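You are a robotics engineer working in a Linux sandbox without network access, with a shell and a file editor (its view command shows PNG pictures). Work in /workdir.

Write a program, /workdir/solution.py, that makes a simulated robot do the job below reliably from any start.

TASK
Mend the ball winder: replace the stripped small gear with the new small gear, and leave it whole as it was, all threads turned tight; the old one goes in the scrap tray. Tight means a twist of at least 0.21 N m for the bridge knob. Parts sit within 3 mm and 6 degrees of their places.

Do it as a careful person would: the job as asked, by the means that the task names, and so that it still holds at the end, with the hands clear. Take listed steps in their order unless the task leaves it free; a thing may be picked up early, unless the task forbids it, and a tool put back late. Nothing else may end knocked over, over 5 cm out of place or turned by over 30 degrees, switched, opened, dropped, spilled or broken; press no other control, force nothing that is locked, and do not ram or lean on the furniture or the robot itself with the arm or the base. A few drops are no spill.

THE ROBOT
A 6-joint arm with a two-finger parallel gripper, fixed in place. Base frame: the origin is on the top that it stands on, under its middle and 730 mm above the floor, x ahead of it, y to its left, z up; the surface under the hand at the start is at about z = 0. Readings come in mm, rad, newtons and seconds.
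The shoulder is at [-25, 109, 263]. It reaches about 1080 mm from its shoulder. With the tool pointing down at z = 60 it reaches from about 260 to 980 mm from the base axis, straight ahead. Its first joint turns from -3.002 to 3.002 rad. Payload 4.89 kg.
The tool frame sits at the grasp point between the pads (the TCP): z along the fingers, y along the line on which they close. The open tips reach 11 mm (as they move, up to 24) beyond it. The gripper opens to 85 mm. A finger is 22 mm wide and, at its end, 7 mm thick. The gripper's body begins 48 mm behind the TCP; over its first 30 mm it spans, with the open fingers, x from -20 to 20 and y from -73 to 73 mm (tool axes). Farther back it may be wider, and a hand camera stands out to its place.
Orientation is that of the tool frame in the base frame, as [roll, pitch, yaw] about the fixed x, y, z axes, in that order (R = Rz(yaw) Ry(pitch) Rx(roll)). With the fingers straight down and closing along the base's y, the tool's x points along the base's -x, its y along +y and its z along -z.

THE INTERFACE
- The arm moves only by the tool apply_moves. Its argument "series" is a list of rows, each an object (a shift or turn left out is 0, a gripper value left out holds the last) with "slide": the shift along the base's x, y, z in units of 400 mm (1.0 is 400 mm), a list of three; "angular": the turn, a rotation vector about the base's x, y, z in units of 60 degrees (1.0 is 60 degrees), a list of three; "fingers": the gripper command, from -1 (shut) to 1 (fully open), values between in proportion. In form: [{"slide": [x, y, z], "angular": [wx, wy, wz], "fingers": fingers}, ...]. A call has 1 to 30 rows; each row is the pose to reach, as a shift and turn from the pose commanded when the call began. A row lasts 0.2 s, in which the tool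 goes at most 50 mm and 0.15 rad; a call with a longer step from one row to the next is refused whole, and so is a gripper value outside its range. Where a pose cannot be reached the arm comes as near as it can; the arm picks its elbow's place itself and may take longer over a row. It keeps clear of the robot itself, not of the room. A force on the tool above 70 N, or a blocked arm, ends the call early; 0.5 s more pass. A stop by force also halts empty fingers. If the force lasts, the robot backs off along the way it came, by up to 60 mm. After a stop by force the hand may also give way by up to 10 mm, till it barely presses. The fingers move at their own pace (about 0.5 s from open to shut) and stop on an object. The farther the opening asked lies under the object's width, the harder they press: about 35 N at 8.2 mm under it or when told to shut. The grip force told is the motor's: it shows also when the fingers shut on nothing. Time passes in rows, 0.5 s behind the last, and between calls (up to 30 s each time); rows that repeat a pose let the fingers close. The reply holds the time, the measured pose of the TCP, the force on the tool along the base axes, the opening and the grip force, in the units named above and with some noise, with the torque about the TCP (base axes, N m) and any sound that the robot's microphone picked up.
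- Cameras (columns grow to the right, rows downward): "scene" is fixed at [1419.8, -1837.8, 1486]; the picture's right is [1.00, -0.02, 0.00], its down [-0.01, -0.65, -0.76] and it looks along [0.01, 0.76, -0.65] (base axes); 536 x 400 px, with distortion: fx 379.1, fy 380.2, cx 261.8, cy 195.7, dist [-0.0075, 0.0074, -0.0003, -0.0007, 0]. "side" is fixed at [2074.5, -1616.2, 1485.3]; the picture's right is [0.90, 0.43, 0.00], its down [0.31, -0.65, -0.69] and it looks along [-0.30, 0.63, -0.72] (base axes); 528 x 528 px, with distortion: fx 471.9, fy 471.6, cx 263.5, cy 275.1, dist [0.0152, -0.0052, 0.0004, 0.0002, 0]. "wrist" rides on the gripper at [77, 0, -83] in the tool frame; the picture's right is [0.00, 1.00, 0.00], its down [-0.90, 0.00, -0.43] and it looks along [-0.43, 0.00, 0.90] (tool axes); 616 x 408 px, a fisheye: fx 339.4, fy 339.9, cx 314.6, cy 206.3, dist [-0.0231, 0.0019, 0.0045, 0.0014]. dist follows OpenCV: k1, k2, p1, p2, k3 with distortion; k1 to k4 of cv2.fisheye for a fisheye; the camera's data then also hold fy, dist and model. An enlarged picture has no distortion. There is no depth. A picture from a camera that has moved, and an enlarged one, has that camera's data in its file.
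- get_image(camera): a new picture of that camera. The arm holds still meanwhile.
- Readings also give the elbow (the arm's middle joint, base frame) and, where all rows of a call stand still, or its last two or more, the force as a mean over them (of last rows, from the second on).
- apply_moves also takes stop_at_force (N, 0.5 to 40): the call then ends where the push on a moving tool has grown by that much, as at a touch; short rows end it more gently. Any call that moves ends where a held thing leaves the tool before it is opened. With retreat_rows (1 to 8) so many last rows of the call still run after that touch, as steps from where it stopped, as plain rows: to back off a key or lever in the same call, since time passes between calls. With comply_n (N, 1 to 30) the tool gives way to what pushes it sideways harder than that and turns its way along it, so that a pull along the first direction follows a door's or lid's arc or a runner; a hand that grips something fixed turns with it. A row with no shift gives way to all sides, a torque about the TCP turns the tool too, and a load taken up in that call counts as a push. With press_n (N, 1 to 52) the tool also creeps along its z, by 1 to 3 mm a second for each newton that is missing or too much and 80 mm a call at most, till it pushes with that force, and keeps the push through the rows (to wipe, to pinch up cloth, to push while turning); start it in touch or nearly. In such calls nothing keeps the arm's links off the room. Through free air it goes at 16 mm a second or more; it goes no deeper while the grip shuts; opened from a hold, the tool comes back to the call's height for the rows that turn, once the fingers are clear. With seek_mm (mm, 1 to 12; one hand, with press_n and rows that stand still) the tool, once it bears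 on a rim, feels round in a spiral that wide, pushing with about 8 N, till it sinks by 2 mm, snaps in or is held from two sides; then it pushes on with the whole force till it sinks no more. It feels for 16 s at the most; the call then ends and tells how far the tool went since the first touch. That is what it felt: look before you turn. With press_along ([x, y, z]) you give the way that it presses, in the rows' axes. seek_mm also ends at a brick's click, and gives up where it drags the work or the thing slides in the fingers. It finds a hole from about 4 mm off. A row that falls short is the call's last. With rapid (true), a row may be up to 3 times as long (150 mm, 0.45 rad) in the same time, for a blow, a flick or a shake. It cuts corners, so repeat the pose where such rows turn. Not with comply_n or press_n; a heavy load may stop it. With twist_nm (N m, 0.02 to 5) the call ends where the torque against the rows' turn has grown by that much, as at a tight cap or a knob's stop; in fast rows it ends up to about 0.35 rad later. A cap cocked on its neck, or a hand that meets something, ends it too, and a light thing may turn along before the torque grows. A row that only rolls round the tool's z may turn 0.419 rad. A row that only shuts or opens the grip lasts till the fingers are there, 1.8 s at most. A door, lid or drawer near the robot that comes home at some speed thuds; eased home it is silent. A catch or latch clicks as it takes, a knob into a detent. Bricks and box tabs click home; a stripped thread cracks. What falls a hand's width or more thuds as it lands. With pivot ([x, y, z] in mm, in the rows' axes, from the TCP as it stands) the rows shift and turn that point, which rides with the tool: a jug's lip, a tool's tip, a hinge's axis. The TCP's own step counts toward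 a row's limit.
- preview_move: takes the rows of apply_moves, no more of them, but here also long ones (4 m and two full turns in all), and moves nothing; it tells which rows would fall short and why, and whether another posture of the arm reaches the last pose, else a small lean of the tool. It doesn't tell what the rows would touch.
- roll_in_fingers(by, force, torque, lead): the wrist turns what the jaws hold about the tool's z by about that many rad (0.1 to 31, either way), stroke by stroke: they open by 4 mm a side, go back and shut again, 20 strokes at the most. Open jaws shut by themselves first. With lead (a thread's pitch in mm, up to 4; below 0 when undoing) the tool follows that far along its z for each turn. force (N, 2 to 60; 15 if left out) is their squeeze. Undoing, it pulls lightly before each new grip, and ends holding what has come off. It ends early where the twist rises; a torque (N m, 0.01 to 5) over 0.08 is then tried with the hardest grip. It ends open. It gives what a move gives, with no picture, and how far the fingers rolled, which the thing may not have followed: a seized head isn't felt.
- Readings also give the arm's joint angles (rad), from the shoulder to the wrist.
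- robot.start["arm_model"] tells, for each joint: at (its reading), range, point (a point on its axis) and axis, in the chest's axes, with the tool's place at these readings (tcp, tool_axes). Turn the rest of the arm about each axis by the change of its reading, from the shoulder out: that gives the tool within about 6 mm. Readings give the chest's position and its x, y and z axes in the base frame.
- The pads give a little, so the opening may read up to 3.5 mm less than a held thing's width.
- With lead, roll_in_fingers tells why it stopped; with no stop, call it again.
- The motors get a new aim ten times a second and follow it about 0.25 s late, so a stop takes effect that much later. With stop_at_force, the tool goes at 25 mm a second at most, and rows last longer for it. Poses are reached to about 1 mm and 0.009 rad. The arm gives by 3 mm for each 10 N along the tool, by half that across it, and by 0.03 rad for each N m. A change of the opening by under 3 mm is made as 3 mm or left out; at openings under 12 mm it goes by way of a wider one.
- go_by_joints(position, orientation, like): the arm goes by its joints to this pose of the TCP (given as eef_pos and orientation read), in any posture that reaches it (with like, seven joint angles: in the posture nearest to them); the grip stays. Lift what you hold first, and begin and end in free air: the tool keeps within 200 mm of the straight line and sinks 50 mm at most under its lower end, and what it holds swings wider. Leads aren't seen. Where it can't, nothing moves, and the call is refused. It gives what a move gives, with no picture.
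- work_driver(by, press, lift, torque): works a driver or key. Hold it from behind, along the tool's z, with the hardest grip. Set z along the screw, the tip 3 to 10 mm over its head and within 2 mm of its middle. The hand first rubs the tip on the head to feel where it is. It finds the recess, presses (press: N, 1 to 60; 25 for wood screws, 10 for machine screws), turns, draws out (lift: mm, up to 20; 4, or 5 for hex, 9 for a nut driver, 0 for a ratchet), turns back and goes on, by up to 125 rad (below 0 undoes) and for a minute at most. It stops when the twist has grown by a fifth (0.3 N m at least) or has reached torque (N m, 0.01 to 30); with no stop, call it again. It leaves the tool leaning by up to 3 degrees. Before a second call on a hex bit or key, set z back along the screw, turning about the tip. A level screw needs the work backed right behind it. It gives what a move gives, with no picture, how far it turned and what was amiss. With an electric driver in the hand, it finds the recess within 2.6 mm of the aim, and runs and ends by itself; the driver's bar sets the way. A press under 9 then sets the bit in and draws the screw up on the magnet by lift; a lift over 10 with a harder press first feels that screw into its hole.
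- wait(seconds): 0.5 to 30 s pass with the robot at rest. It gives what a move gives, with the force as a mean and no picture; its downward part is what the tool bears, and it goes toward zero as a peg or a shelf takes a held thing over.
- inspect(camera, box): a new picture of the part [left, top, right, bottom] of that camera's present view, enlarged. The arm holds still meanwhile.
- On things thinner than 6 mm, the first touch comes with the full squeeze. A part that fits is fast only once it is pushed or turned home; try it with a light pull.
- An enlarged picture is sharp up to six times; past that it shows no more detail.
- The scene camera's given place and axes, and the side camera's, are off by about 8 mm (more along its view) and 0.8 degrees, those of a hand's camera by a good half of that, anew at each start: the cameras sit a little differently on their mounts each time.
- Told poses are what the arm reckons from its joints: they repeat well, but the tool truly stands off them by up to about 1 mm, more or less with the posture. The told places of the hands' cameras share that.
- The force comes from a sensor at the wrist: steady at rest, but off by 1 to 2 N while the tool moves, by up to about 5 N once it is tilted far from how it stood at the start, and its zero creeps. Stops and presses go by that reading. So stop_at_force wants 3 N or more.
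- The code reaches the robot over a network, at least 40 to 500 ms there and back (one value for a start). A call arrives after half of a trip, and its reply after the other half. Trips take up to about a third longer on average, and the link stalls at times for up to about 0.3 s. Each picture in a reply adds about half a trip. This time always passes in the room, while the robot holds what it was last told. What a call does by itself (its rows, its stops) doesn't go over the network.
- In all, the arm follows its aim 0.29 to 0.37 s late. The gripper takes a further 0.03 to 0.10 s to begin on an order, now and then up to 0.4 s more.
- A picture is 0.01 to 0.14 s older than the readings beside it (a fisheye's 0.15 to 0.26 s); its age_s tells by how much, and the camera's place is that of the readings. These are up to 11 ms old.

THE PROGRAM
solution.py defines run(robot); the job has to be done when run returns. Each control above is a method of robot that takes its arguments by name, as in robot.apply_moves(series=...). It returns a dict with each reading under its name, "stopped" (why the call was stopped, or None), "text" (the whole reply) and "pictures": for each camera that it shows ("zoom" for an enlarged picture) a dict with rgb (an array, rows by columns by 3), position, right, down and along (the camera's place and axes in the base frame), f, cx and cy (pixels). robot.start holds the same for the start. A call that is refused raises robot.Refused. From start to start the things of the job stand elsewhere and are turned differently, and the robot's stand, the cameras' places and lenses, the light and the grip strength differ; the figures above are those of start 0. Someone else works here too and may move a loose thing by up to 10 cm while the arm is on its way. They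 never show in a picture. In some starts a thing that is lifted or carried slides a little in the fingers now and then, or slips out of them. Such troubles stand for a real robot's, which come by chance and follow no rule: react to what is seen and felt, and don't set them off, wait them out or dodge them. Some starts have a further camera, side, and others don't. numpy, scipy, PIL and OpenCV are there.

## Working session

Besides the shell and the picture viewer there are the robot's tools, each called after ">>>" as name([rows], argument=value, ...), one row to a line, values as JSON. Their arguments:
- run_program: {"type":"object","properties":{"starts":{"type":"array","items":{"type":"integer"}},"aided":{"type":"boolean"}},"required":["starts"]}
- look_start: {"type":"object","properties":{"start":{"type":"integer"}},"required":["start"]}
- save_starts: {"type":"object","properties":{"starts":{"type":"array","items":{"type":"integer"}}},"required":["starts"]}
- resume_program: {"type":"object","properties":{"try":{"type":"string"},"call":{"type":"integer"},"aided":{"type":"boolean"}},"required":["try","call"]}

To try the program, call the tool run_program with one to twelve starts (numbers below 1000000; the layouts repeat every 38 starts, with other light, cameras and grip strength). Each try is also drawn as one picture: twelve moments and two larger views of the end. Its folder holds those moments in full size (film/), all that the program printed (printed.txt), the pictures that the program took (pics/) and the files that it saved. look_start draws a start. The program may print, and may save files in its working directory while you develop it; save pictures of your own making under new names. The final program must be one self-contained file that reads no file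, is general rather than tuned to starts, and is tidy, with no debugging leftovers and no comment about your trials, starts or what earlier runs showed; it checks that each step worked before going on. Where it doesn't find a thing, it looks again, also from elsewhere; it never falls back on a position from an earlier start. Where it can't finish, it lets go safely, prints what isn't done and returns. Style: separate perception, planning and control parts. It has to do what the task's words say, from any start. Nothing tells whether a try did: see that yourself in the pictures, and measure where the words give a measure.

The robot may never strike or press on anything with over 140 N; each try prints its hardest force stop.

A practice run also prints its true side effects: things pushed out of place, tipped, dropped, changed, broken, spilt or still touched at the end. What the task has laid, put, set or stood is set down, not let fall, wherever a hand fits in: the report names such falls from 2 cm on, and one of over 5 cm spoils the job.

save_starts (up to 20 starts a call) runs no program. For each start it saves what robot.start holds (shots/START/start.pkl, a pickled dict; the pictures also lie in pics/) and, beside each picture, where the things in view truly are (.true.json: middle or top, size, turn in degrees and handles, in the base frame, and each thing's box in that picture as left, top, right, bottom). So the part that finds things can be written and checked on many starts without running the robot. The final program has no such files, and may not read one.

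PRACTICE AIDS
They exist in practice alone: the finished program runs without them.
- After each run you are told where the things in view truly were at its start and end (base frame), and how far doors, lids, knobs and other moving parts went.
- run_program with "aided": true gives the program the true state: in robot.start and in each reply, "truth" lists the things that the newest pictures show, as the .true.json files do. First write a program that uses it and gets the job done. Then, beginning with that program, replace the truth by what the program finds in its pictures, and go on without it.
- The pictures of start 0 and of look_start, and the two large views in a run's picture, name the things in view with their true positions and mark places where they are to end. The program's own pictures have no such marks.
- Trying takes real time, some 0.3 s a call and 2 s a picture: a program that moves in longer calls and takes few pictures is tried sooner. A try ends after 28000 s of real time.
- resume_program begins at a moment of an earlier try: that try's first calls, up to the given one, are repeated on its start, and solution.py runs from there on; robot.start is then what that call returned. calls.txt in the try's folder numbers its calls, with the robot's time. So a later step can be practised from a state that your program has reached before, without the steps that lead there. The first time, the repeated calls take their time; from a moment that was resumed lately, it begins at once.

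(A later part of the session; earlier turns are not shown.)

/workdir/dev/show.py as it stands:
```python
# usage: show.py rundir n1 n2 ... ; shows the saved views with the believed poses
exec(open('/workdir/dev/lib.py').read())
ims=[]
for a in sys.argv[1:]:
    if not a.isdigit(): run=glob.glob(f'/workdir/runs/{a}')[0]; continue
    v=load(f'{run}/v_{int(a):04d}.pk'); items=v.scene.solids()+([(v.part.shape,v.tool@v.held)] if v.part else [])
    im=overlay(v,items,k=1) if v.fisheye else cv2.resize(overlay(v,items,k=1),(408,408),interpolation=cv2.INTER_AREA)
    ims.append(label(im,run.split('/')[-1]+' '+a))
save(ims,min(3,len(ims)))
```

```bash
cd /workdir; cut -c1-200 runs/022_start0/log.txt | head -90
```

```text
[1 2s]     . apply 7  p [497.5 429.4 391.3] f [-0.3  0.3  1. ] tz 0.0 w 85.1 0.1   
[3 5s]     . apply 9  p [646.  237.5 391.6] f [ 0.4 -0.2  0. ] tz -0.02 w 85.1 0.1   
[5 8s]     . apply 9  p [697.    1.1 391.5] f [ 0.1 -0.4  0.4] tz 0.0 w 85.1 0.0   
[7 13s]     . apply 17  p [375.2 508.  391.7] f [-0.2  1.   0.2] tz -0.01 w 85.1 0.0   
[8 13s]   calibrate 1 0.53 [-0.   0.8  1.2 -0.   0.5 -0. ] at [264.3 474.4  92.5] err [-0.7 -0.6 -0.5] yaw -90.3/90.0 lean 0.0/0
[8 13s]   calibrate 1 0.89 [-0.   1.1  1.5  0.1  0.3 -0. ] at [263.6 472.7  92.5] err [-1.4 -2.3 -0.5] yaw 89.7/90.0 lean 0.0/0
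[8 13s]   calibrate 1 0.16 [-0.  -0.7  0.3  0.1 -0.  -0. ] at [540.5 513.7  92.5] err [275.5  38.7  -0.5] yaw 89.6/90.0 lean 0.0/0
[8 13s]   calibrate 1 0.16 [ 0.3 -0.7  1.2  0.2  0.  -0. ] at [539.8 499.3  92.5] err [274.8  24.3  -0.5] yaw -90.3/90.0 lean 0.0/0
[8 13s]   calibrate 1 0.08 [-0.3  0.   1.5  0.2 -0.1  0.1] at [549.3 499.8  92.5] err [284.3  24.8  -0.5] yaw -96.7/90.0 lean 0.0/0
[8 13s]   calibrate 1 0.05 [ 0.5  0.4  0.1 -0.   0.  -0.2] at [544.4 487.2  92.5] err [279.4  12.2  -0.5] yaw 95.0/90.0 lean 0.0/0
[9 18s]     . apply 10  p [423.2 257.3 292.9] f [ 0.5 -0.1  0.3] tz 0.01 w 85.1 0.1   
[11 22s]     . apply 13  p [425.4 677.3 292.4] f [-0.2  0.8  1.1] tz 0.0 w 85.1 0.0   
[13 25s]     . apply 13  p [263.6 474.3 277. ] f [-0.1  0.5 -0.3] tz 0.0 w 85.1 0.1   
[15 30s]     . apply 21  p [264.1 472.  277. ] f [ 0.1  0.1 -0.2] tz 0.0 w 85.1 0.1   
[17 33s]     . apply 12  p [264.9 472.6 277.4] f [ 0.3  0.8 -0.3] tz 0.01 w 85.1 0.0   
[19 36s]     . apply 10  p [459.1 472.5 174.6] f [0.5 0.6 1.7] tz 0.06 w 85.1 0.1   
[20 36s]   calibrate 6 0.81 [ 0.9  1.6  0.3 -0.1  0.4 -0.3] at [265.4 474.5  92.8] err [ 0.4 -0.5 -0.2] yaw 89.9/90.0 lean 0.0/0
[20 36s]   onpost v_0020 new gear 0.58 [ 0.  -0.   0.   0.   0.   0.1] at [265.3 429.5  52.4] err [-187.7  175.5   25.4] yaw 89.9/-142.0 lean 0.0/0
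[20 36s]   sight v_0020 scrap tray 0.36 moved [-6.   0.4 -0. ] at [567.4 702.6   4. ] err [197.4 -67.4  -9. ] yaw 90.4/90.0 lean 0.0/None
[20 36s]   sight v_0020 scrap tray 0.16 moved [-1.5 -0.9 -0. ] at [579.7 701.4   4. ] err [209.7 -68.6  -9. ] yaw 113.2/90.0 lean 0.0/None
[20 36s]   sight v_0020 scrap tray 0.15 moved [4.  1.1 0. ] at [579.3 721.1   4. ] err [209.3 -48.9  -9. ] yaw 67.6/90.0 lean 0.0/None
[20 36s]   sight v_0020 scrap tray 0.19 moved [2.9 2.9 0. ] at [584.1 718.9   4. ] err [214.1 -51.1  -9. ] yaw 43.0/90.0 lean 0.0/None
[20 36s]   sight v_0020 scrap tray 0.43 moved [ 5.6  8.7 -0. ] at [ 137.3 -217.     4. ] err [-232.7 -987.    -9. ] yaw 89.8/90.0 lean 0.0/None
[20 36s]   sight v_0020 scrap tray 0.28 moved [-4.3 -0.3  0. ] at [  20.9 -251.3    4. ] err [ -349.1 -1021.3    -9. ] yaw 89.9/90.0 lean 0.0/None
[20 36s]   SEARCH v_0020 scrap tray 0.43 at [ 137.3 -217.     4. ] err [-232.7 -987.    -9. ] yaw 89.8/90.0 lean 0.0/None
[20 36s]   sight v_0020 scrap tray 0.79 moved [-1.   0.4 -0.1] at [369.6 768.6  12.9] err [-0.4 -1.4 -0.1] yaw 90.1/90.0 lean 0.0/None
[20 36s]   sight v_0020 scrap tray 0.32 moved [-0.2 -0.6  0. ] at [372.3 769.5  13. ] err [ 2.3 -0.5  0. ] yaw 106.2/90.0 lean 0.0/None
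[20 36s]   sight v_0020 scrap tray 0.23 moved [-0.3 -1.8  0. ] at [374.2 768.4  13. ] err [ 4.2 -1.6  0. ] yaw 71.8/90.0 lean 0.0/None
[20 36s]   sight v_0020 scrap tray 0.15 moved [0.1 0.1 0. ] at [372.7 770.2  13. ] err [2.7 0.2 0. ] yaw 44.9/90.0 lean 0.0/None
[20 36s]   SEARCH v_0020 scrap tray 0.79 at [369.6 768.6  12.9] err [-0.4 -1.4 -0.1] yaw 90.1/90.0 lean 0.0/None
[20 36s] TAKE end cap 
[21 42s]     . apply 10  p [265.8 429.1 252.2] f [-0.4  0.2 -0.2] tz 0.0 w 35.9 0.0   
[22 42s]   sight v_0022 winder 0.82 moved [-0.2  0.1  0.2] at [265.1 474.5  93. ] err [ 0.1 -0.5  0. ] yaw 90.0/90.0 lean 0.0/0
[22 42s]   onpost v_0022 end cap 1.00 [ 0.1 -0.2  0.   0.   0.  -0. ] at [265.3 429.6 174.5] err [ 0.3 -0.4  0.5] yaw 90.0/90.0 lean 0.0/0
[23 44s]     . apply 3  p [264.8 430.2 252.3] f [-0.1 -0.3  0.3] tz -0.01 w 35.9 0.1   
[24 47s]     . apply 14 {'stop_at_force': 6.0} p [264.9 429.4 192.9] f [0.4 0.5 0.3] tz 0.01 w 35.9 0.1   
[26 47s]   sight v_0026 end cap 0.87 moved [0.3 0.3 0.5] at [265.6 430.  175. ] err [ 0.6 -0.   1. ] yaw 90.0/90.0 lean 0.0/0
[27 48s]     . apply 3 {'stop_at_force': 6.0} p [266.1 429.3 193.2] f [0.3 0.8 0.1] tz 0.0 w 35.9 0.2   
[28 50s]     . apply 3  p [265.8 429.9 193.4] f [-0.1 -1.2  0.6] tz -0.01 w 22.0 34.7   
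[29 52s]     . apply 7 {'stop_at_force': 16} p [266.1 430.  198.8] f [-0.1 -0.2 -0.2] tz -0.02 w 22.0 35.3 pop  
[30 54s]     . apply 6 {'stop_at_force': 12} p [266.1 430.2 214.6] f [-0.3  0.4 -0.6] tz -0.02 w 22.0 34.3   
[30 54s] PARK end cap
[30 54s]   spot end cap [380. 656.   9.   0.   0.  90.]
[31 58s]     . apply 14  p [380.2 654.9  50.1] f [ 0.3  0.6 -0.3] tz 0.0 w 22.0 35.2   
[33 58s]   inhand v_0033 end cap 0.98 slid [ 0.   0.4 -0.4 -0.  -0.2  0. ] at [379.7 655.4  32.3] err [0.7 0.4 1.3] yaw 89.9/90.0 lean 0.0/1
[34 60s]     . apply 3  p [380.1 656.2  50.4] f [ 0.2  0.  -0.2] tz -0.01 w 22.0 35.2   
[35 61s]     . apply 5 {'stop_at_force': 6.0} p [380.1 655.1  39.4] f [-0.4  0.2  0.1] tz 0.01 w 22.0 34.9   
[36 63s]     . apply 15 {'stop_at_force': 4} p [380.6 655.2  36.2] f [0.  0.5 0.7] tz 0.02 w 22.0 34.7  stopped in row 5: the force on the tool changed by as much as was asked; the commanded pos 
[37 64s]     . apply 3  p [380.6 655.2  36.2] f [-0.2  0.6  0.4] tz 0.01 w 35.9 0.1   
[38 67s]     . apply 8  p [381.2 655.   96.3] f [ 0.3  0.2 -0.3] tz -0.02 w 35.9 0.0   
[39 67s]   sight v_0039 end cap 0.87 moved [ 0.1 -1.  -0. ] at [380.1 655.   17. ] err [ 1.1  0.  -0. ] yaw 89.9/90.0 lean 0.0/0
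[39 67s] TAKE winding cone 
[40 70s]     . apply 10  p [264.8 429.3 215. ] f [-0.2 -0.5  0.2] tz 0.0 w 48.8 0.1   
[41 70s]   sight v_0041 winder 0.83 moved [ 0.  -0.1  0.1] at [265.2 474.5  93.1] err [ 0.2 -0.5  0.1] yaw 89.9/90.0 lean 0.0/0
[41 70s]   onpost v_0041 winding cone 0.89 [ 0.1 -0.   0.2  0.   0.  -0. ] at [265.1 429.6 122.7] err [ 0.1 -0.4  0.7] yaw 89.9/90.0 lean 0.0/0
[42 71s]     . apply 3  p [264.7 429.5 216. ] f [ 0.4  0.4 -0.2] tz -0.01 w 48.8 0.0   
[43 75s]     . apply 15 {'stop_at_force': 6.0} p [266.1 429.7 155.7] f [-0.2  0.7  0.1] tz 0.01 w 48.8 0.1   
[45 75s]   sight v_0045 winding cone 0.95 moved [0.3 0.4 0.1] at [265.4 429.9 122.8] err [ 0.4 -0.1  0.8] yaw 89.9/90.0 lean 0.0/0
[46 76s]     . apply 3 {'stop_at_force': 6.0} p [265.2 429.8 155.7] f [-0.2  0.8  0. ] tz 0.0 w 48.8 0.2   
[47 78s]     . apply 3  p [265.3 429.8 155.9] f [-0.1  0.5  0.1] tz 0.0 w 34.8 34.9   
[48 80s]     . apply 7 {'stop_at_force': 16} p [264.7 430.5 161.9] f [-0.4  0.4 -0.4] tz 0.0 w 34.8 34.4   
[49 85s]     . apply 23 {'stop_at_force': 12} p [266.2 429.8 263.8] f [-0.1  0.2 -0.8] tz 0.0 w 31.9 35.2   
[49 85s] PARK winding cone
[49 85s]   spot winding cone [260.  692.    9.    0.    0.   89.9]
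[50 88s]     . apply 14  p [273.3 539.6 226.1] f [-0.1  0.5  0.6] tz 0.01 w 0.0 28.4 thud stopped in row 6: the held thing left the tool; the commanded pose is now the measured one 
[50 88s] TROUBLE it slipped from the fingers <- park/travel/follow/run/call
[50 88s] RECOVER winding cone winding cone
[51 90s]     . apply 3  p [273.2 539.6 226. ] f [0.2 0.5 0.1] tz 0.0 w 48.8 0.0   
[52 92s]     . apply 8  p [273.1 539.4 285.6] f [-0.   0.2 -0.6] tz -0.03 w 48.8 0.0   
[52 92s] FIND winding cone [273.7 539.1   0. ] 
[53 94s]     . apply 7  p [369.5 539.6 186. ] f [0.6 0.4 0.6] tz -0.01 w 85.1 0.0   
[54 94s]   onpost v_0054 winding cone 0.16 [ 0.3  0.4 -0.1  0.   0.  -0. ] at [264.7 429.7 122.5] err [ -1.3 -52.3  23.5] yaw 89.9/-172.0 lean 0.0/93
[54 94s]   sight v_0054 winding cone 0.20 moved [-0.2  0.1 -0. ] at [317.  489.2  88.6] err [ 51.    7.2 -10.4] yaw 89.9/-172.0 lean 0.0/93
[54 94s]   SEARCH v_0054 winding cone 0.20 at [317.  489.2  88.6] err [ 51.    7.2 -10.4] yaw 89.9/-172.0 lean 0.0/93
[55 97s]     . apply 10  p [425.2 260.6 293.7] f [ 0.  -0.6  0.7] tz -0.04 w 85.1 0.0   
[56 97s]   onpost v_0056 winding cone 0.19 [ 0.  -0.1 -0.1  0.   0.  -0. ] at [265.2 429.5 122.5] err [ -0.8 -52.5  23.5] yaw 89.9/-172.0 lean 0.0/93
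[56 97s]   sight v_0056 winding cone 0.30 moved [ 0.8 -3.7 -0. ] at [319.2 503.5  88.6] err [ 53.2  21.5 -10.4] yaw 89.9/-172.0 lean 0.0/93
[56 97s]   sight v_0056 winding cone 0.22 moved [-4.7  1.   0. ] at [317.3 330.9  76.6] err [  51.3 -151.1  -22.4] yaw 89.9/-172.0 lean 0.0/93
[56 97s]   SEARCH v_0056 winding cone 0.30 at [319.2 503.5  88.6] err [ 53.2  21.5 -10.4] yaw 89.9/-172.0 lean 0.0/93
[57 101s]     . apply 13  p [426.1 679.4 293. ] f [0.1 0.8 0.9] tz 0.0 w 85.1 0.1   
[58 101s]   onpost v_0058 winding cone 0.15 [-0.  -0.   0.1  0.   0.  -0. ] at [265.1 429.4 122.6] err [ -0.9 -52.6  23.6] yaw 89.9/-172.0 lean 0.0/93
[58 101s]   sight v_0058 winding cone 0.33 moved [-1.1 -0.8  0. ] at [322.  570.1  88.6] err [ 56.   88.1 -10.4] yaw 89.9/-172.0 lean 0.0/93
[58 101s]   sight v_0058 winding cone 0.05 moved [-0.1 -0.  -0. ] at [540.6 277.6  42. ] err [ 274.6 -204.4  -57. ] yaw 89.9/-172.0 lean 0.0/93
[58 101s]   SEARCH v_0058 winding cone 0.33 at [322.  570.1  88.6] err [ 56.   88.1 -10.4] yaw 89.9/-172.0 lean 0.0/93
[59 104s]     . apply 8  p [500.6 474.6 293.5] f [ 0.4 -0.4  0.2] tz 0.0 w 85.1 0.0   
[60 104s]   onpost v_0060 winding cone 0.12 [ 0.  0.  0.  0.  0. -0.] at [265.1 429.5 122.6] err [ -0.9 -52.5  23.6] yaw 89.9/-172.0 lean 0.0/93
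[60 104s]   sight v_0060 winding cone 0.33 moved [-3.7  3.9  0. ] at [322.3 497.6  76.6] err [ 56.3  15.6 -22.4] yaw 89.9/-172.0 lean 0.0/93
[60 104s]   sight v_0060 winding cone 0.25 moved [ 1.2 -1.8 -0. ] at [345.4 510.1 123.6] err [79.4 28.1 24.6] yaw 89.9/-172.0 lean 0.0/93
[60 104s]   sight v_0060 winding cone 0.12 moved [-0.3  0.1 -0. ] at [479.5 454.   42. ] err [213.5 -28.  -57. ] yaw 89.9/-172.0 lean 0.0/93
[60 104s]   SEARCH v_0060 winding cone 0.33 at [322.3 497.6  76.6] err [ 56.3  15.6 -22.4] yaw 89.9/-172.0 lean 0.0/93
```

```bash
cd /workdir; sed -n '/TAKE crank/,$p' runs/022_start2/log.txt | cut -c1-200 | head -75; grep -E "inhand" runs/022_start2*/log.txt | cut -c1-220
```

```text
[71 138s] TAKE crank 
[72 142s]     . apply 11  p [215.2 575.1 156.2] f [-0.1  1.4 -0. ] tz 0.01 w 35.7 0.0   
[73 142s]   sight v_0073 winder 0.83 moved [-0.3  0.2 -0.1] at [214.8 525.   92.5] err [-0.2  0.  -0.5] yaw 89.9/90.0 lean 0.0/0
[73 142s]   onpost v_0073 crank 0.59 [-0.  -0.1  0.3  0.   0.  -0.2] at [237.5 574.9  94.8] err [-0.5 -0.1 -0.2] yaw 89.7/90.0 lean 0.0/0
[74 144s]     . apply 3  p [215.2 575.1 156.1] f [-0.1  0.7  0.3] tz 0.0 w 35.7 0.1   
[75 148s]     . apply 14 {'stop_at_force': 6.0} p [215.  575.2  96.2] f [-0.1  0.4  0.2] tz 0.02 w 35.7 0.1   
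[77 148s]   sight v_0077 crank 0.68 moved [-0.2  0.1 -0.3] at [237.4 575.   94.4] err [-0.6 -0.  -0.6] yaw 89.8/90.0 lean 0.2/0
[78 150s]     . apply 3 {'stop_at_force': 6.0} p [215.  575.2  96.3] f [-0.2  0.4  0.2] tz 0.01 w 35.7 0.0   
[79 152s]     . apply 3  p [215.1 575.1  96.4] f [-0.6 -0.6  0.5] tz 0.0 w 22.1 46.0   
[80 154s]     . apply 7 {'stop_at_force': 16} p [215.2 575.1 101.4] f [-0.4  1.1 -2.1] tz -0.01 w 22.1 46.1   
[81 155s]     . apply 6 {'stop_at_force': 12} p [215.2 575.2 106.8] f [-0.6 -0.1 -0.2] tz 0.02 w 22.1 45.7 pop stopped in row 3: the force on the tool changed by as much as was asked; the commanded po
[81 155s] TROUBLE it does not come off <- run/run/mend/move/take
[81 155s] RECOVER crank crank
[82 157s]     . apply 5 {'stop_at_force': 12} p [214.9 575.  118.8] f [-0.5  0.6 -0.5] tz -0.02 w 0.0 37.4  stopped in row 5: the held thing left the tool; the commanded pose is now the measured one 
[82 157s] TROUBLE it slipped from the fingers <- move/recover/creep/run/call
[82 157s] RECOVER crank crank
[83 159s]     . apply 3  p [215.  575.  118.8] f [-0.3  0.6 -0.6] tz -0.02 w 36.0 0.0   
[84 161s]     . apply 8  p [214.8 574.9 178.5] f [-0.3  0.6 -0.3] tz -0.01 w 36.0 0.0   
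[84 161s] FIND crank [214.8 575.    0. ] 
[85 164s]     . apply 7  p [309.3 574.2 187.3] f [0.1 0.1 0.2] tz 0.02 w 84.7 0.2   
[86 164s]   onpost v_0086 crank 0.25 [-0.   0.2  0.1  0.   0.   0. ] at [237.2 575.   94.6] err [-124.8  -22.    75.6] yaw 89.9/-50.0 lean 0.0/88
[86 164s]   sight v_0086 crank 0.18 moved [-0.1 -0.1 -0. ] at [363.1 798.9  61.5] err [  1.1 201.9  42.5] yaw -4.5/-50.0 lean 0.4/88
[86 164s]   sight v_0086 crank 0.35 moved [-1.9 -1.9  0. ] at [371.5 615.2  33.5] err [ 9.5 18.2 14.5] yaw -114.4/-50.0 lean 0.1/88
[86 164s]   sight v_0086 crank 0.32 moved [-2.4 -1.  -0. ] at [361.1 799.9  61.3] err [ -0.9 202.9  42.3] yaw 179.9/-50.0 lean 0.2/88
[86 164s]   sight v_0086 crank 0.30 moved [-0.1  0.1  0. ] at [370.6 611.8  33.5] err [ 8.6 14.8 14.5] yaw 67.4/-50.0 lean 0.0/88
[86 164s]   sight v_0086 crank 0.23 moved [ 1.2 -0.5 -0. ] at [362.3 618.   33.4] err [ 0.3 21.  14.4] yaw 43.0/-50.0 lean 0.3/88
[86 164s]   sight v_0086 crank 0.28 moved [-0.9  1.2  0. ] at [370.8 614.5  33.4] err [ 8.8 17.5 14.4] yaw -125.8/-50.0 lean 0.3/88
[86 164s]   SEARCH v_0086 crank 0.35 at [371.5 615.2  33.5] err [ 9.5 18.2 14.5] yaw -114.4/-50.0 lean 0.1/88
[87 168s]     . apply 10  p [373.4 308.7 293.2] f [-0.1 -0.2 -0.2] tz 0.03 w 84.7 0.1   
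[88 168s]   onpost v_0088 crank 0.27 [-0.2 -0.2 -0.6  0.   0.  -0. ] at [237.6 574.7  93.9] err [-124.4  -22.3   74.9] yaw 89.9/-50.0 lean 0.0/88
[88 168s]   sight v_0088 crank 0.36 moved [2.  0.8 0. ] at [372.1 614.9  33.6] err [10.1 17.9 14.6] yaw 62.0/-50.0 lean 0.3/88
[88 168s]   sight v_0088 crank 0.37 moved [-0.1 -0.1 -0. ] at [369.5 615.2  33.5] err [ 7.5 18.2 14.5] yaw -105.1/-50.0 lean 0.0/88
[88 168s]   sight v_0088 crank 0.35 moved [ 0.8 -1.3 -0. ] at [373.3 603.6  33.4] err [11.3  6.6 14.4] yaw 33.9/-50.0 lean 0.2/88
[88 168s]   sight v_0088 crank 0.00 moved [0. 0. 0.] at [194.1 714.4  33.5] err [-167.9  117.4   14.5] yaw 37.4/-50.0 lean 0.0/88
[88 168s]   sight v_0088 crank 0.28 moved [1.2 3.3 0. ] at [369.1 617.   33.1] err [ 7.1 20.  14.1] yaw -121.5/-50.0 lean 1.0/88
[88 168s]   sight v_0088 crank 0.29 moved [0.2 1.8 0. ] at [370.2 614.   33.3] err [ 8.2 17.  14.3] yaw 79.4/-50.0 lean 0.6/88
[88 168s]   SEARCH v_0088 crank 0.37 at [369.5 615.2  33.5] err [ 7.5 18.2 14.5] yaw -105.1/-50.0 lean 0.0/88
[89 172s]     . apply 13  p [374.4 729.2 293.2] f [0.4 0.5 0.4] tz 0.01 w 84.7 0.0   
[90 172s]   onpost v_0090 crank 0.26 [ 0.2  0.2 -0.   0.   0.   0.1] at [237.2 575.2  94.5] err [-124.8  -21.8   75.5] yaw 90.0/-50.0 lean 0.0/88
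[90 172s]   sight v_0090 crank 0.27 moved [-1.9 -2.1 -0. ] at [366.3 798.1  61.2] err [  4.3 201.1  42.2] yaw -6.5/-50.0 lean 0.4/88
[90 172s]   sight v_0090 crank 0.33 moved [-0.8 -1.5 -0. ] at [368.  800.7  61.5] err [  6.  203.7  42.5] yaw 169.9/-50.0 lean 0.3/88
[90 172s]   sight v_0090 crank 0.23 moved [-0.2 -0.1 -0. ] at [369.4 823.2  61.4] err [  7.4 226.2  42.4] yaw -172.6/-50.0 lean 0.0/88
[90 172s]   sight v_0090 crank 0.36 moved [ 0.5  0.9 -0. ] at [369.5 615.3  33.4] err [ 7.5 18.3 14.4] yaw -127.9/-50.0 lean 0.2/88
[90 172s]   sight v_0090 crank 0.26 moved [-2.   0.9 -0. ] at [368.4 834.4  61.4] err [  6.4 237.4  42.4] yaw 9.5/-50.0 lean 0.1/88
[90 172s]   sight v_0090 crank 0.48 moved [1.1 0.3 0. ] at [372.2 612.5  33.6] err [10.2 15.5 14.6] yaw 59.9/-50.0 lean 0.2/88
[90 172s]   SEARCH v_0090 crank 0.48 at [372.2 612.5  33.6] err [10.2 15.5 14.6] yaw 59.9/-50.0 lean 0.2/88
[91 176s]     . apply 8  p [449.8 523.4 293.7] f [ 0.8  0.  -0.3] tz 0.07 w 84.7 0.0   
[92 176s]   onpost v_0092 crank 0.28 [-0.1  0.   0.   0.   0.  -0. ] at [237.4 574.9  94.5] err [-124.6  -22.1   75.5] yaw 89.9/-50.0 lean 0.0/88
[92 176s]   sight v_0092 crank 0.29 moved [-0.2  0.1  0. ] at [367.8 796.6  61.4] err [  5.8 199.6  42.4] yaw -0.1/-50.0 lean 0.1/88
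[92 176s]   sight v_0092 crank 0.32 moved [0.1 0.  0. ] at [370.5 612.2  33.5] err [ 8.5 15.2 14.5] yaw 52.5/-50.0 lean 0.0/88
[92 176s]   sight v_0092 crank 0.31 moved [ 2.4 -1.7 -0. ] at [370.1 798.5  61.5] err [  8.1 201.5  42.5] yaw 173.6/-50.0 lean 0.2/88
[92 176s]   sight v_0092 crank 0.33 moved [ 2.   0.9 -0. ] at [370.3 613.3  33.5] err [ 8.3 16.3 14.5] yaw -120.5/-50.0 lean 0.0/88
[92 176s]   sight v_0092 crank 0.30 moved [0.2 0.1 0. ] at [370.6 610.4  33.5] err [ 8.6 13.4 14.5] yaw 74.9/-50.0 lean 0.0/88
[92 176s]   sight v_0092 crank 0.24 moved [-0.3 -0.1 -0. ] at [360.9 796.6  61.4] err [ -1.1 199.6  42.4] yaw 150.0/-50.0 lean 0.1/88
[92 176s]   SEARCH v_0092 crank 0.33 at [370.3 613.3  33.5] err [ 8.3 16.3 14.5] yaw -120.5/-50.0 lean 0.0/88
[93 181s]     . apply 12  p [373.3 149.5 293.9] f [ 0.5 -0.1 -0.2] tz 0.06 w 84.7 0.1   
[94 181s]   onpost v_0094 crank 0.00 [0. 0. 0. 0. 0. 0.] at [237.4 575.   94.5] err [-124.6  -22.    75.5] yaw 89.9/-50.0 lean 0.0/88
[94 181s]   sight v_0094 crank 0.30 moved [-1.1 -5.1 -0. ] at [113.8 439.2  33.2] err [-248.2 -157.8   14.2] yaw 36.8/-50.0 lean 0.7/88
[94 181s]   sight v_0094 crank 0.43 moved [ 1.1  0.4 -0. ] at [201.1 436.8  58.5] err [-160.9 -160.2   39.5] yaw 45.5/-50.0 lean 0.0/88
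[94 181s]   sight v_0094 crank 0.46 moved [ 0.6 -0.6 -0. ] at [209.1 425.   58.4] err [-152.9 -172.    39.4] yaw 30.0/-50.0 lean 0.2/88
[94 181s]   sight v_0094 crank 0.67 moved [-0.5 -0.2 -0. ] at [206.  439.3  58.3] err [-156.  -157.7   39.3] yaw -0.3/-50.0 lean 0.4/88
[94 181s]   sight v_0094 crank 0.67 moved [-0.   0.8  0. ] at [370.7 614.5  33.2] err [ 8.7 17.5 14.2] yaw 64.6/-50.0 lean 0.9/88
[94 181s]   sight v_0094 crank 0.29 moved [3.6 1.3 0. ] at [177.6 584.7  58.5] err [-184.4  -12.3   39.5] yaw 24.3/-50.0 lean 0.1/88
[94 181s]   SEARCH v_0094 crank 0.67 at [206.  439.3  58.3] err [-156.  -157.7   39.3] yaw -0.3/-50.0 lean 0.4/88
[94 181s] TAKE crank 
[94 181s] TROUBLE the hand has no room to take it <- mend/move/take/reach_for/grasp
[94 181s] RECOVER crank 
[95 184s]     . apply 3  p [373.4 149.5 293.9] f [1.1 0.9 0.1] tz 0.07 w 36.0 0.0   
[96 186s]     . apply 8  p [399.5 149.1 348.1] f [-0.1  0.6 -0.1] tz 0.04 w 36.0 0.1   
[96 186s] FIND crank [206.2 462.    0. ] 
[97 190s]     . apply 12  p [300.6 461.  186. ] f [ 0.5  1.4 -0.2] tz 0.04 w 84.7 0.1   
[98 190s]   sight v_0098 crank 0.70 moved [-0.8 -3.1 -0. ] at [205.2 436.   58.2] err [-156.8 -161.    39.2] yaw -0.6/-50.0 lean 0.7/88
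[98 190s] TAKE crank 
[98 190s] TROUBLE the hand has no room to take it <- mend/move/take/reach_for/grasp
[98 190s] RECOVER crank 
runs/022_start2/log.txt:[27 55s]   inhand v_0027 end cap 0.99 slid [ 0.6  0.2  0.  -0.  -0.2 -0. ] at [331.4 704.2  31.9] err [0.4 0.2 0.9] yaw 89.9/90.0 lean 0.2/0
runs/022_start2/log.txt:[46 91s]   inhand v_0046 winding cone 0.91 slid [-0.   0.4  0.2 -0.   0.  -0. ] at [199.5 752.8  65.9] err [-0.5 -0.2 -0.1] yaw 90.0/90.0 lean 0.0/0
runs/022_start2/log.txt:[65 128s]   inhand v_0065 platter 0.95 slid [ 0.5  0.1  0.7 -0.1  0.   0. ] at [211.1 284.8  28.6] err [ 0.1 -0.2 -0.4] yaw 89.6/90.0 lean 0.1/0
runs/022_start21/log.txt:[33 65s]   inhand v_0033 end cap 1.00 slid [ 0.1  0.7 -0.7 -0.  -0.3  0. ] at [391.3 656.3  32.5] err [0.3 0.3 0.5] yaw 90.0/90.0 lean 0.3/0
runs/022_start21/log.txt:[52 101s]   inhand v_0052 winding cone 0.90 slid [-0.   0.7 -0.  -0.  -0.  -0. ] at [247.7 705.2  66.6] err [0.7 0.2 0.6] yaw 90.0/90.0 lean 0.1/0
runs/022_start21/log.txt:[71 137s]   inhand v_0071 platter 0.96 slid [-0.1  0.8 -0.4 -0.2 -0.1 -0. ] at [320.1 248.7  29.3] err [0.1 0.7 0.3] yaw 89.8/88.0 lean 0.1/1
runs/022_start21/log.txt:[91 171s]   inhand v_0091 crank 0.65 slid [-0.   0.3  0.  -0.1  0.   0.1] at [236.3 800.2  48.3] err [0.3 0.2 0.3] yaw 89.5/90.0 lean 0.1/0
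runs/022_start21/log.txt:[109 197s]   inhand v_0109 crank 0.63 slid [-0.   0.5  0.1 -0.1  0.3  0.6] at [236.6 799.5  48.5] err [-0.4  0.5  0.5] yaw 89.3/88.0 lean 0.4/2
runs/022_start21/log.txt:[178 346s]   inhand v_0178 right bridge knob 0.85 slid [ 0.7  0.2  0.2 -0.1 -0.1 -0. ] at [403.7 248.   32.7] err [-0.3 -0.   0.7] yaw 90.3/19.0 lean 0.3/0
runs/022_start21/log.txt:[247 495s]   inhand v_0247 left bridge knob 0.83 slid [ 0.9  0.2  1.6 -0.2  0.4  0. ] at [379.1 175.5  31. ] err [0.1 0.5 0. ] yaw 89.9/32.0 lean 0.3/1
runs/022_start21/log.txt:[266 533s]   inhand v_0266 gear bridge 0.97 slid [-0.9  0.6 -0.5 -0.1  0.1 -0.1] at [405.  451.1  29.7] err [1.  0.1 0.7] yaw 89.9/90.0 lean 0.4/1
runs/022_start21/log.txt:[273 549s]   inhand v_0273 gear bridge 0.97 slid [ 0.4  0.3  0.3 -0.  -2.7  0.1] at [404.1 452.6  30.2] err [1.1 0.6 0.2] yaw 89.8/90.0 lean 2.6/3
runs/022_start21/log.txt:[280 565s]   inhand v_0280 gear bridge 0.97 slid [-0.  -0.1 -0.3  0.  -2.8  0.1] at [404.  452.4  30.9] err [ 1.   0.4 -0.1] yaw 89.9/90.0 lean 3.1/4
runs/022_start21/log.txt:[298 601s]   inhand v_0298 gear bridge 0.77 slid [ 1.6 -0.3 -1.1  0.  -8.1 -0.8] at [403.7 453.7  33.5] err [-0.3 14.7 -5.5] yaw 90.9/-89.0 lean 7.5/20
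runs/022_start21/log.txt:[305 616s]   inhand v_0305 gear bridge 0.74 slid [-0.2 -0.4  0.3  0.  -2.9 -0.2] at [403.4 451.5  29.2] err [-0.6 15.5 -4.8] yaw 90.1/-90.0 lean 2.9/20
runs/022_start21/log.txt:[312 632s]   inhand v_0312 gear bridge 0.73 slid [-0.1  0.3 -0.2 -0.  -3.  -0.1] at [404.8 451.4  29.3] err [-0.2 15.4 -5.7] yaw 90.3/-90.0 lean 3.0/21
runs/022_start21/log.txt:[319 648s]   inhand v_0319 gear bridge 0.71 slid [-0.1 -0.2 -0.2  0.  -2.7 -0.1] at [402.8 451.9  30.3] err [-0.2 14.9 -5.7] yaw 89.8/-90.0 lean 3.1/21
```

```bash
cd /workdir; sed -n '/TAKE gear bridge/,$p' runs/022_start21/log.txt | cut -c1-200 | head -40; python3 dev/show.py 022_start0 $(ls runs/022_start0/v_*.pk | sed 's/.*v_//;s/.pk//' | sed -n '15,20p') 022_start2 $(ls runs/022_start2/v_*.pk | sed 's/.*v_//;s/.pk//' | tail -3)
```

```text
[253 505s] TAKE gear bridge 
[254 510s]     . apply 18  p [264.6 504.7 138.4] f [-0.3  0.8 -0.1] tz -0.01 w 58.5 0.1   
[255 510s]   sight v_0255 winder 0.87 moved [ 0.5 -0.1 -0.3] at [265.3 474.7  92.6] err [ 0.3  0.7 -0.4] yaw 89.9/90.0 lean 0.0/0
[255 510s]   onpost v_0255 gear bridge 0.92 [0.5 0.1 0.4 0.  0.  0. ] at [265.2 486.2  61.5] err [0.2 1.2 0.5] yaw 89.9/90.0 lean 0.0/0
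[256 512s]     . apply 3  p [265.8 505.5 140.5] f [-0.3  0.3  0.3] tz -0.02 w 58.9 0.0   
[257 516s]     . apply 15 {'stop_at_force': 6.0} p [264.7 504.6  79.1] f [-0.3  0.4  0.6] tz -0.01 w 58.5 0.0   
[259 516s]   sight v_0259 gear bridge 0.91 moved [-0.   0.2 -0.3] at [265.3 486.4  61.3] err [0.3 1.4 0.3] yaw 89.8/90.0 lean 0.0/0
[260 518s]     . apply 3 {'stop_at_force': 6.0} p [265.7 505.4  79.1] f [-0.3  0.2  0.6] tz -0.01 w 58.5 0.1   
[261 520s]     . apply 3  p [265.6 505.6  79.1] f [-0.6  0.1  0.6] tz 0.0 w 44.1 37.2   
[262 522s]     . apply 7 {'stop_at_force': 16} p [265.6 505.6  85.4] f [-0.2  0.3 -0.4] tz -0.02 w 44.1 38.1   
[263 529s]     . apply 28 {'stop_at_force': 12} p [265.8 505.8 211. ] f [-0.1  0.2 -0.6] tz -0.03 w 44.1 38.0   
[263 529s] PARK gear bridge
[263 529s]   spot gear bridge [403.9 396.    9.    0.    0.   89.9]
[264 533s]     . apply 11  p [404.5 471.   46.9] f [ 0.1  0.5 -0.6] tz -0.01 w 44.1 37.6   
[266 533s]   inhand v_0266 gear bridge 0.97 slid [-0.9  0.6 -0.5 -0.1  0.1 -0.1] at [405.  451.1  29.7] err [1.  0.1 0.7] yaw 89.9/90.0 lean 0.4/1
[267 535s]     . apply 3  p [403.8 471.8  45.7] f [-0.6  0.3 -0.2] tz -0.01 w 44.1 37.4   
[268 536s]     . apply 4 {'stop_at_force': 6.0} p [403.3 471.6  39.2] f [-0.3  0.2  4.4] tz -0.01 w 44.1 37.8  stopped in row 4: the force on the tool changed by as much as was asked; the commanded po
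[268 536s] TROUBLE it did not come to stand where expected <- run/mend/move/park/set_down
[268 536s] RECOVER gear bridge gear bridge
[269 543s]     . apply 30 {'stop_at_force': 12} p [403.3 471.3 184.9] f [-0.3  0.3 -0.8] tz -0.02 w 44.1 37.7   
[270 546s]     . apply 7 {'stop_at_force': 12} p [403.5 471.3 209. ] f [-0.4  0.  -0.6] tz -0.03 w 44.1 37.9   
[270 546s] PARK gear bridge
[270 546s]   spot gear bridge [403.9 396.    9.    0.    0.   89.9]
[271 549s]     . apply 9  p [403.4 472.2  46.8] f [ 0.1  0.3 -0.5] tz -0.02 w 44.1 37.7   
[273 549s]   inhand v_0273 gear bridge 0.97 slid [ 0.4  0.3  0.3 -0.  -2.7  0.1] at [404.1 452.6  30.2] err [1.1 0.6 0.2] yaw 89.8/90.0 lean 2.6/3
[274 551s]     . apply 3  p [403.3 470.3  46.5] f [-0.3  0.5 -0.1] tz -0.02 w 44.1 37.3   
[275 553s]     . apply 5 {'stop_at_force': 6.0} p [403.4 471.   38.6] f [-0.7 -0.7  5.6] tz 0.0 w 44.1 37.9  stopped in row 5: the force on the tool changed by as much as was asked; the commanded pos 
[275 553s] TROUBLE it did not come to stand where expected <- move/recover/park/set_down
[275 553s] RECOVER gear bridge gear bridge
[276 560s]     . apply 30 {'stop_at_force': 12} p [403.1 470.7 185.4] f [-0.6  0.1 -0.3] tz -0.02 w 44.1 37.6   
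[277 562s]     . apply 7 {'stop_at_force': 12} p [403.  470.8 210.1] f [-0.5  0.4 -0.6] tz -0.03 w 44.1 37.2   
[277 562s] PARK gear bridge
[277 562s]   spot gear bridge [403.9 396.    9.    0.    0.   89.9]
[278 565s]     . apply 9  p [403.4 471.4  47. ] f [-0.   0.4 -0.4] tz -0.01 w 44.1 37.7   
[280 565s]   inhand v_0280 gear bridge 0.97 slid [-0.  -0.1 -0.3  0.  -2.8  0.1] at [404.  452.4  30.9] err [ 1.   0.4 -0.1] yaw 89.9/90.0 lean 3.1/4
[281 568s]     . apply 3  p [403.7 469.5  45.6] f [-0.2  0.6 -0.2] tz -0.01 w 44.1 37.7   
[282 569s]     . apply 4 {'stop_at_force': 6.0} p [403.6 470.5  38.1] f [-0.3 -0.4  3.9] tz -0.01 w 44.1 37.5   
[283 570s]     . apply 16 {'stop_at_force': 4} p [403.8 470.6  38.1] f [0.1 0.2 1.2] tz -0.01 w 44.1 37.4  stopped in row 3: the force on the tool changed by as much as was asked; the commanded pos 
[284 572s]     . apply 3  p [403.4 470.3  38. ] f [-0.3  0.3  1.1] tz -0.01 w 58.5 0.7   
[285 574s]     . apply 8  p [403.6 464.3  98. ] f [-0.3  0.3  0.2] tz -0.02 w 58.5 0.0   
```

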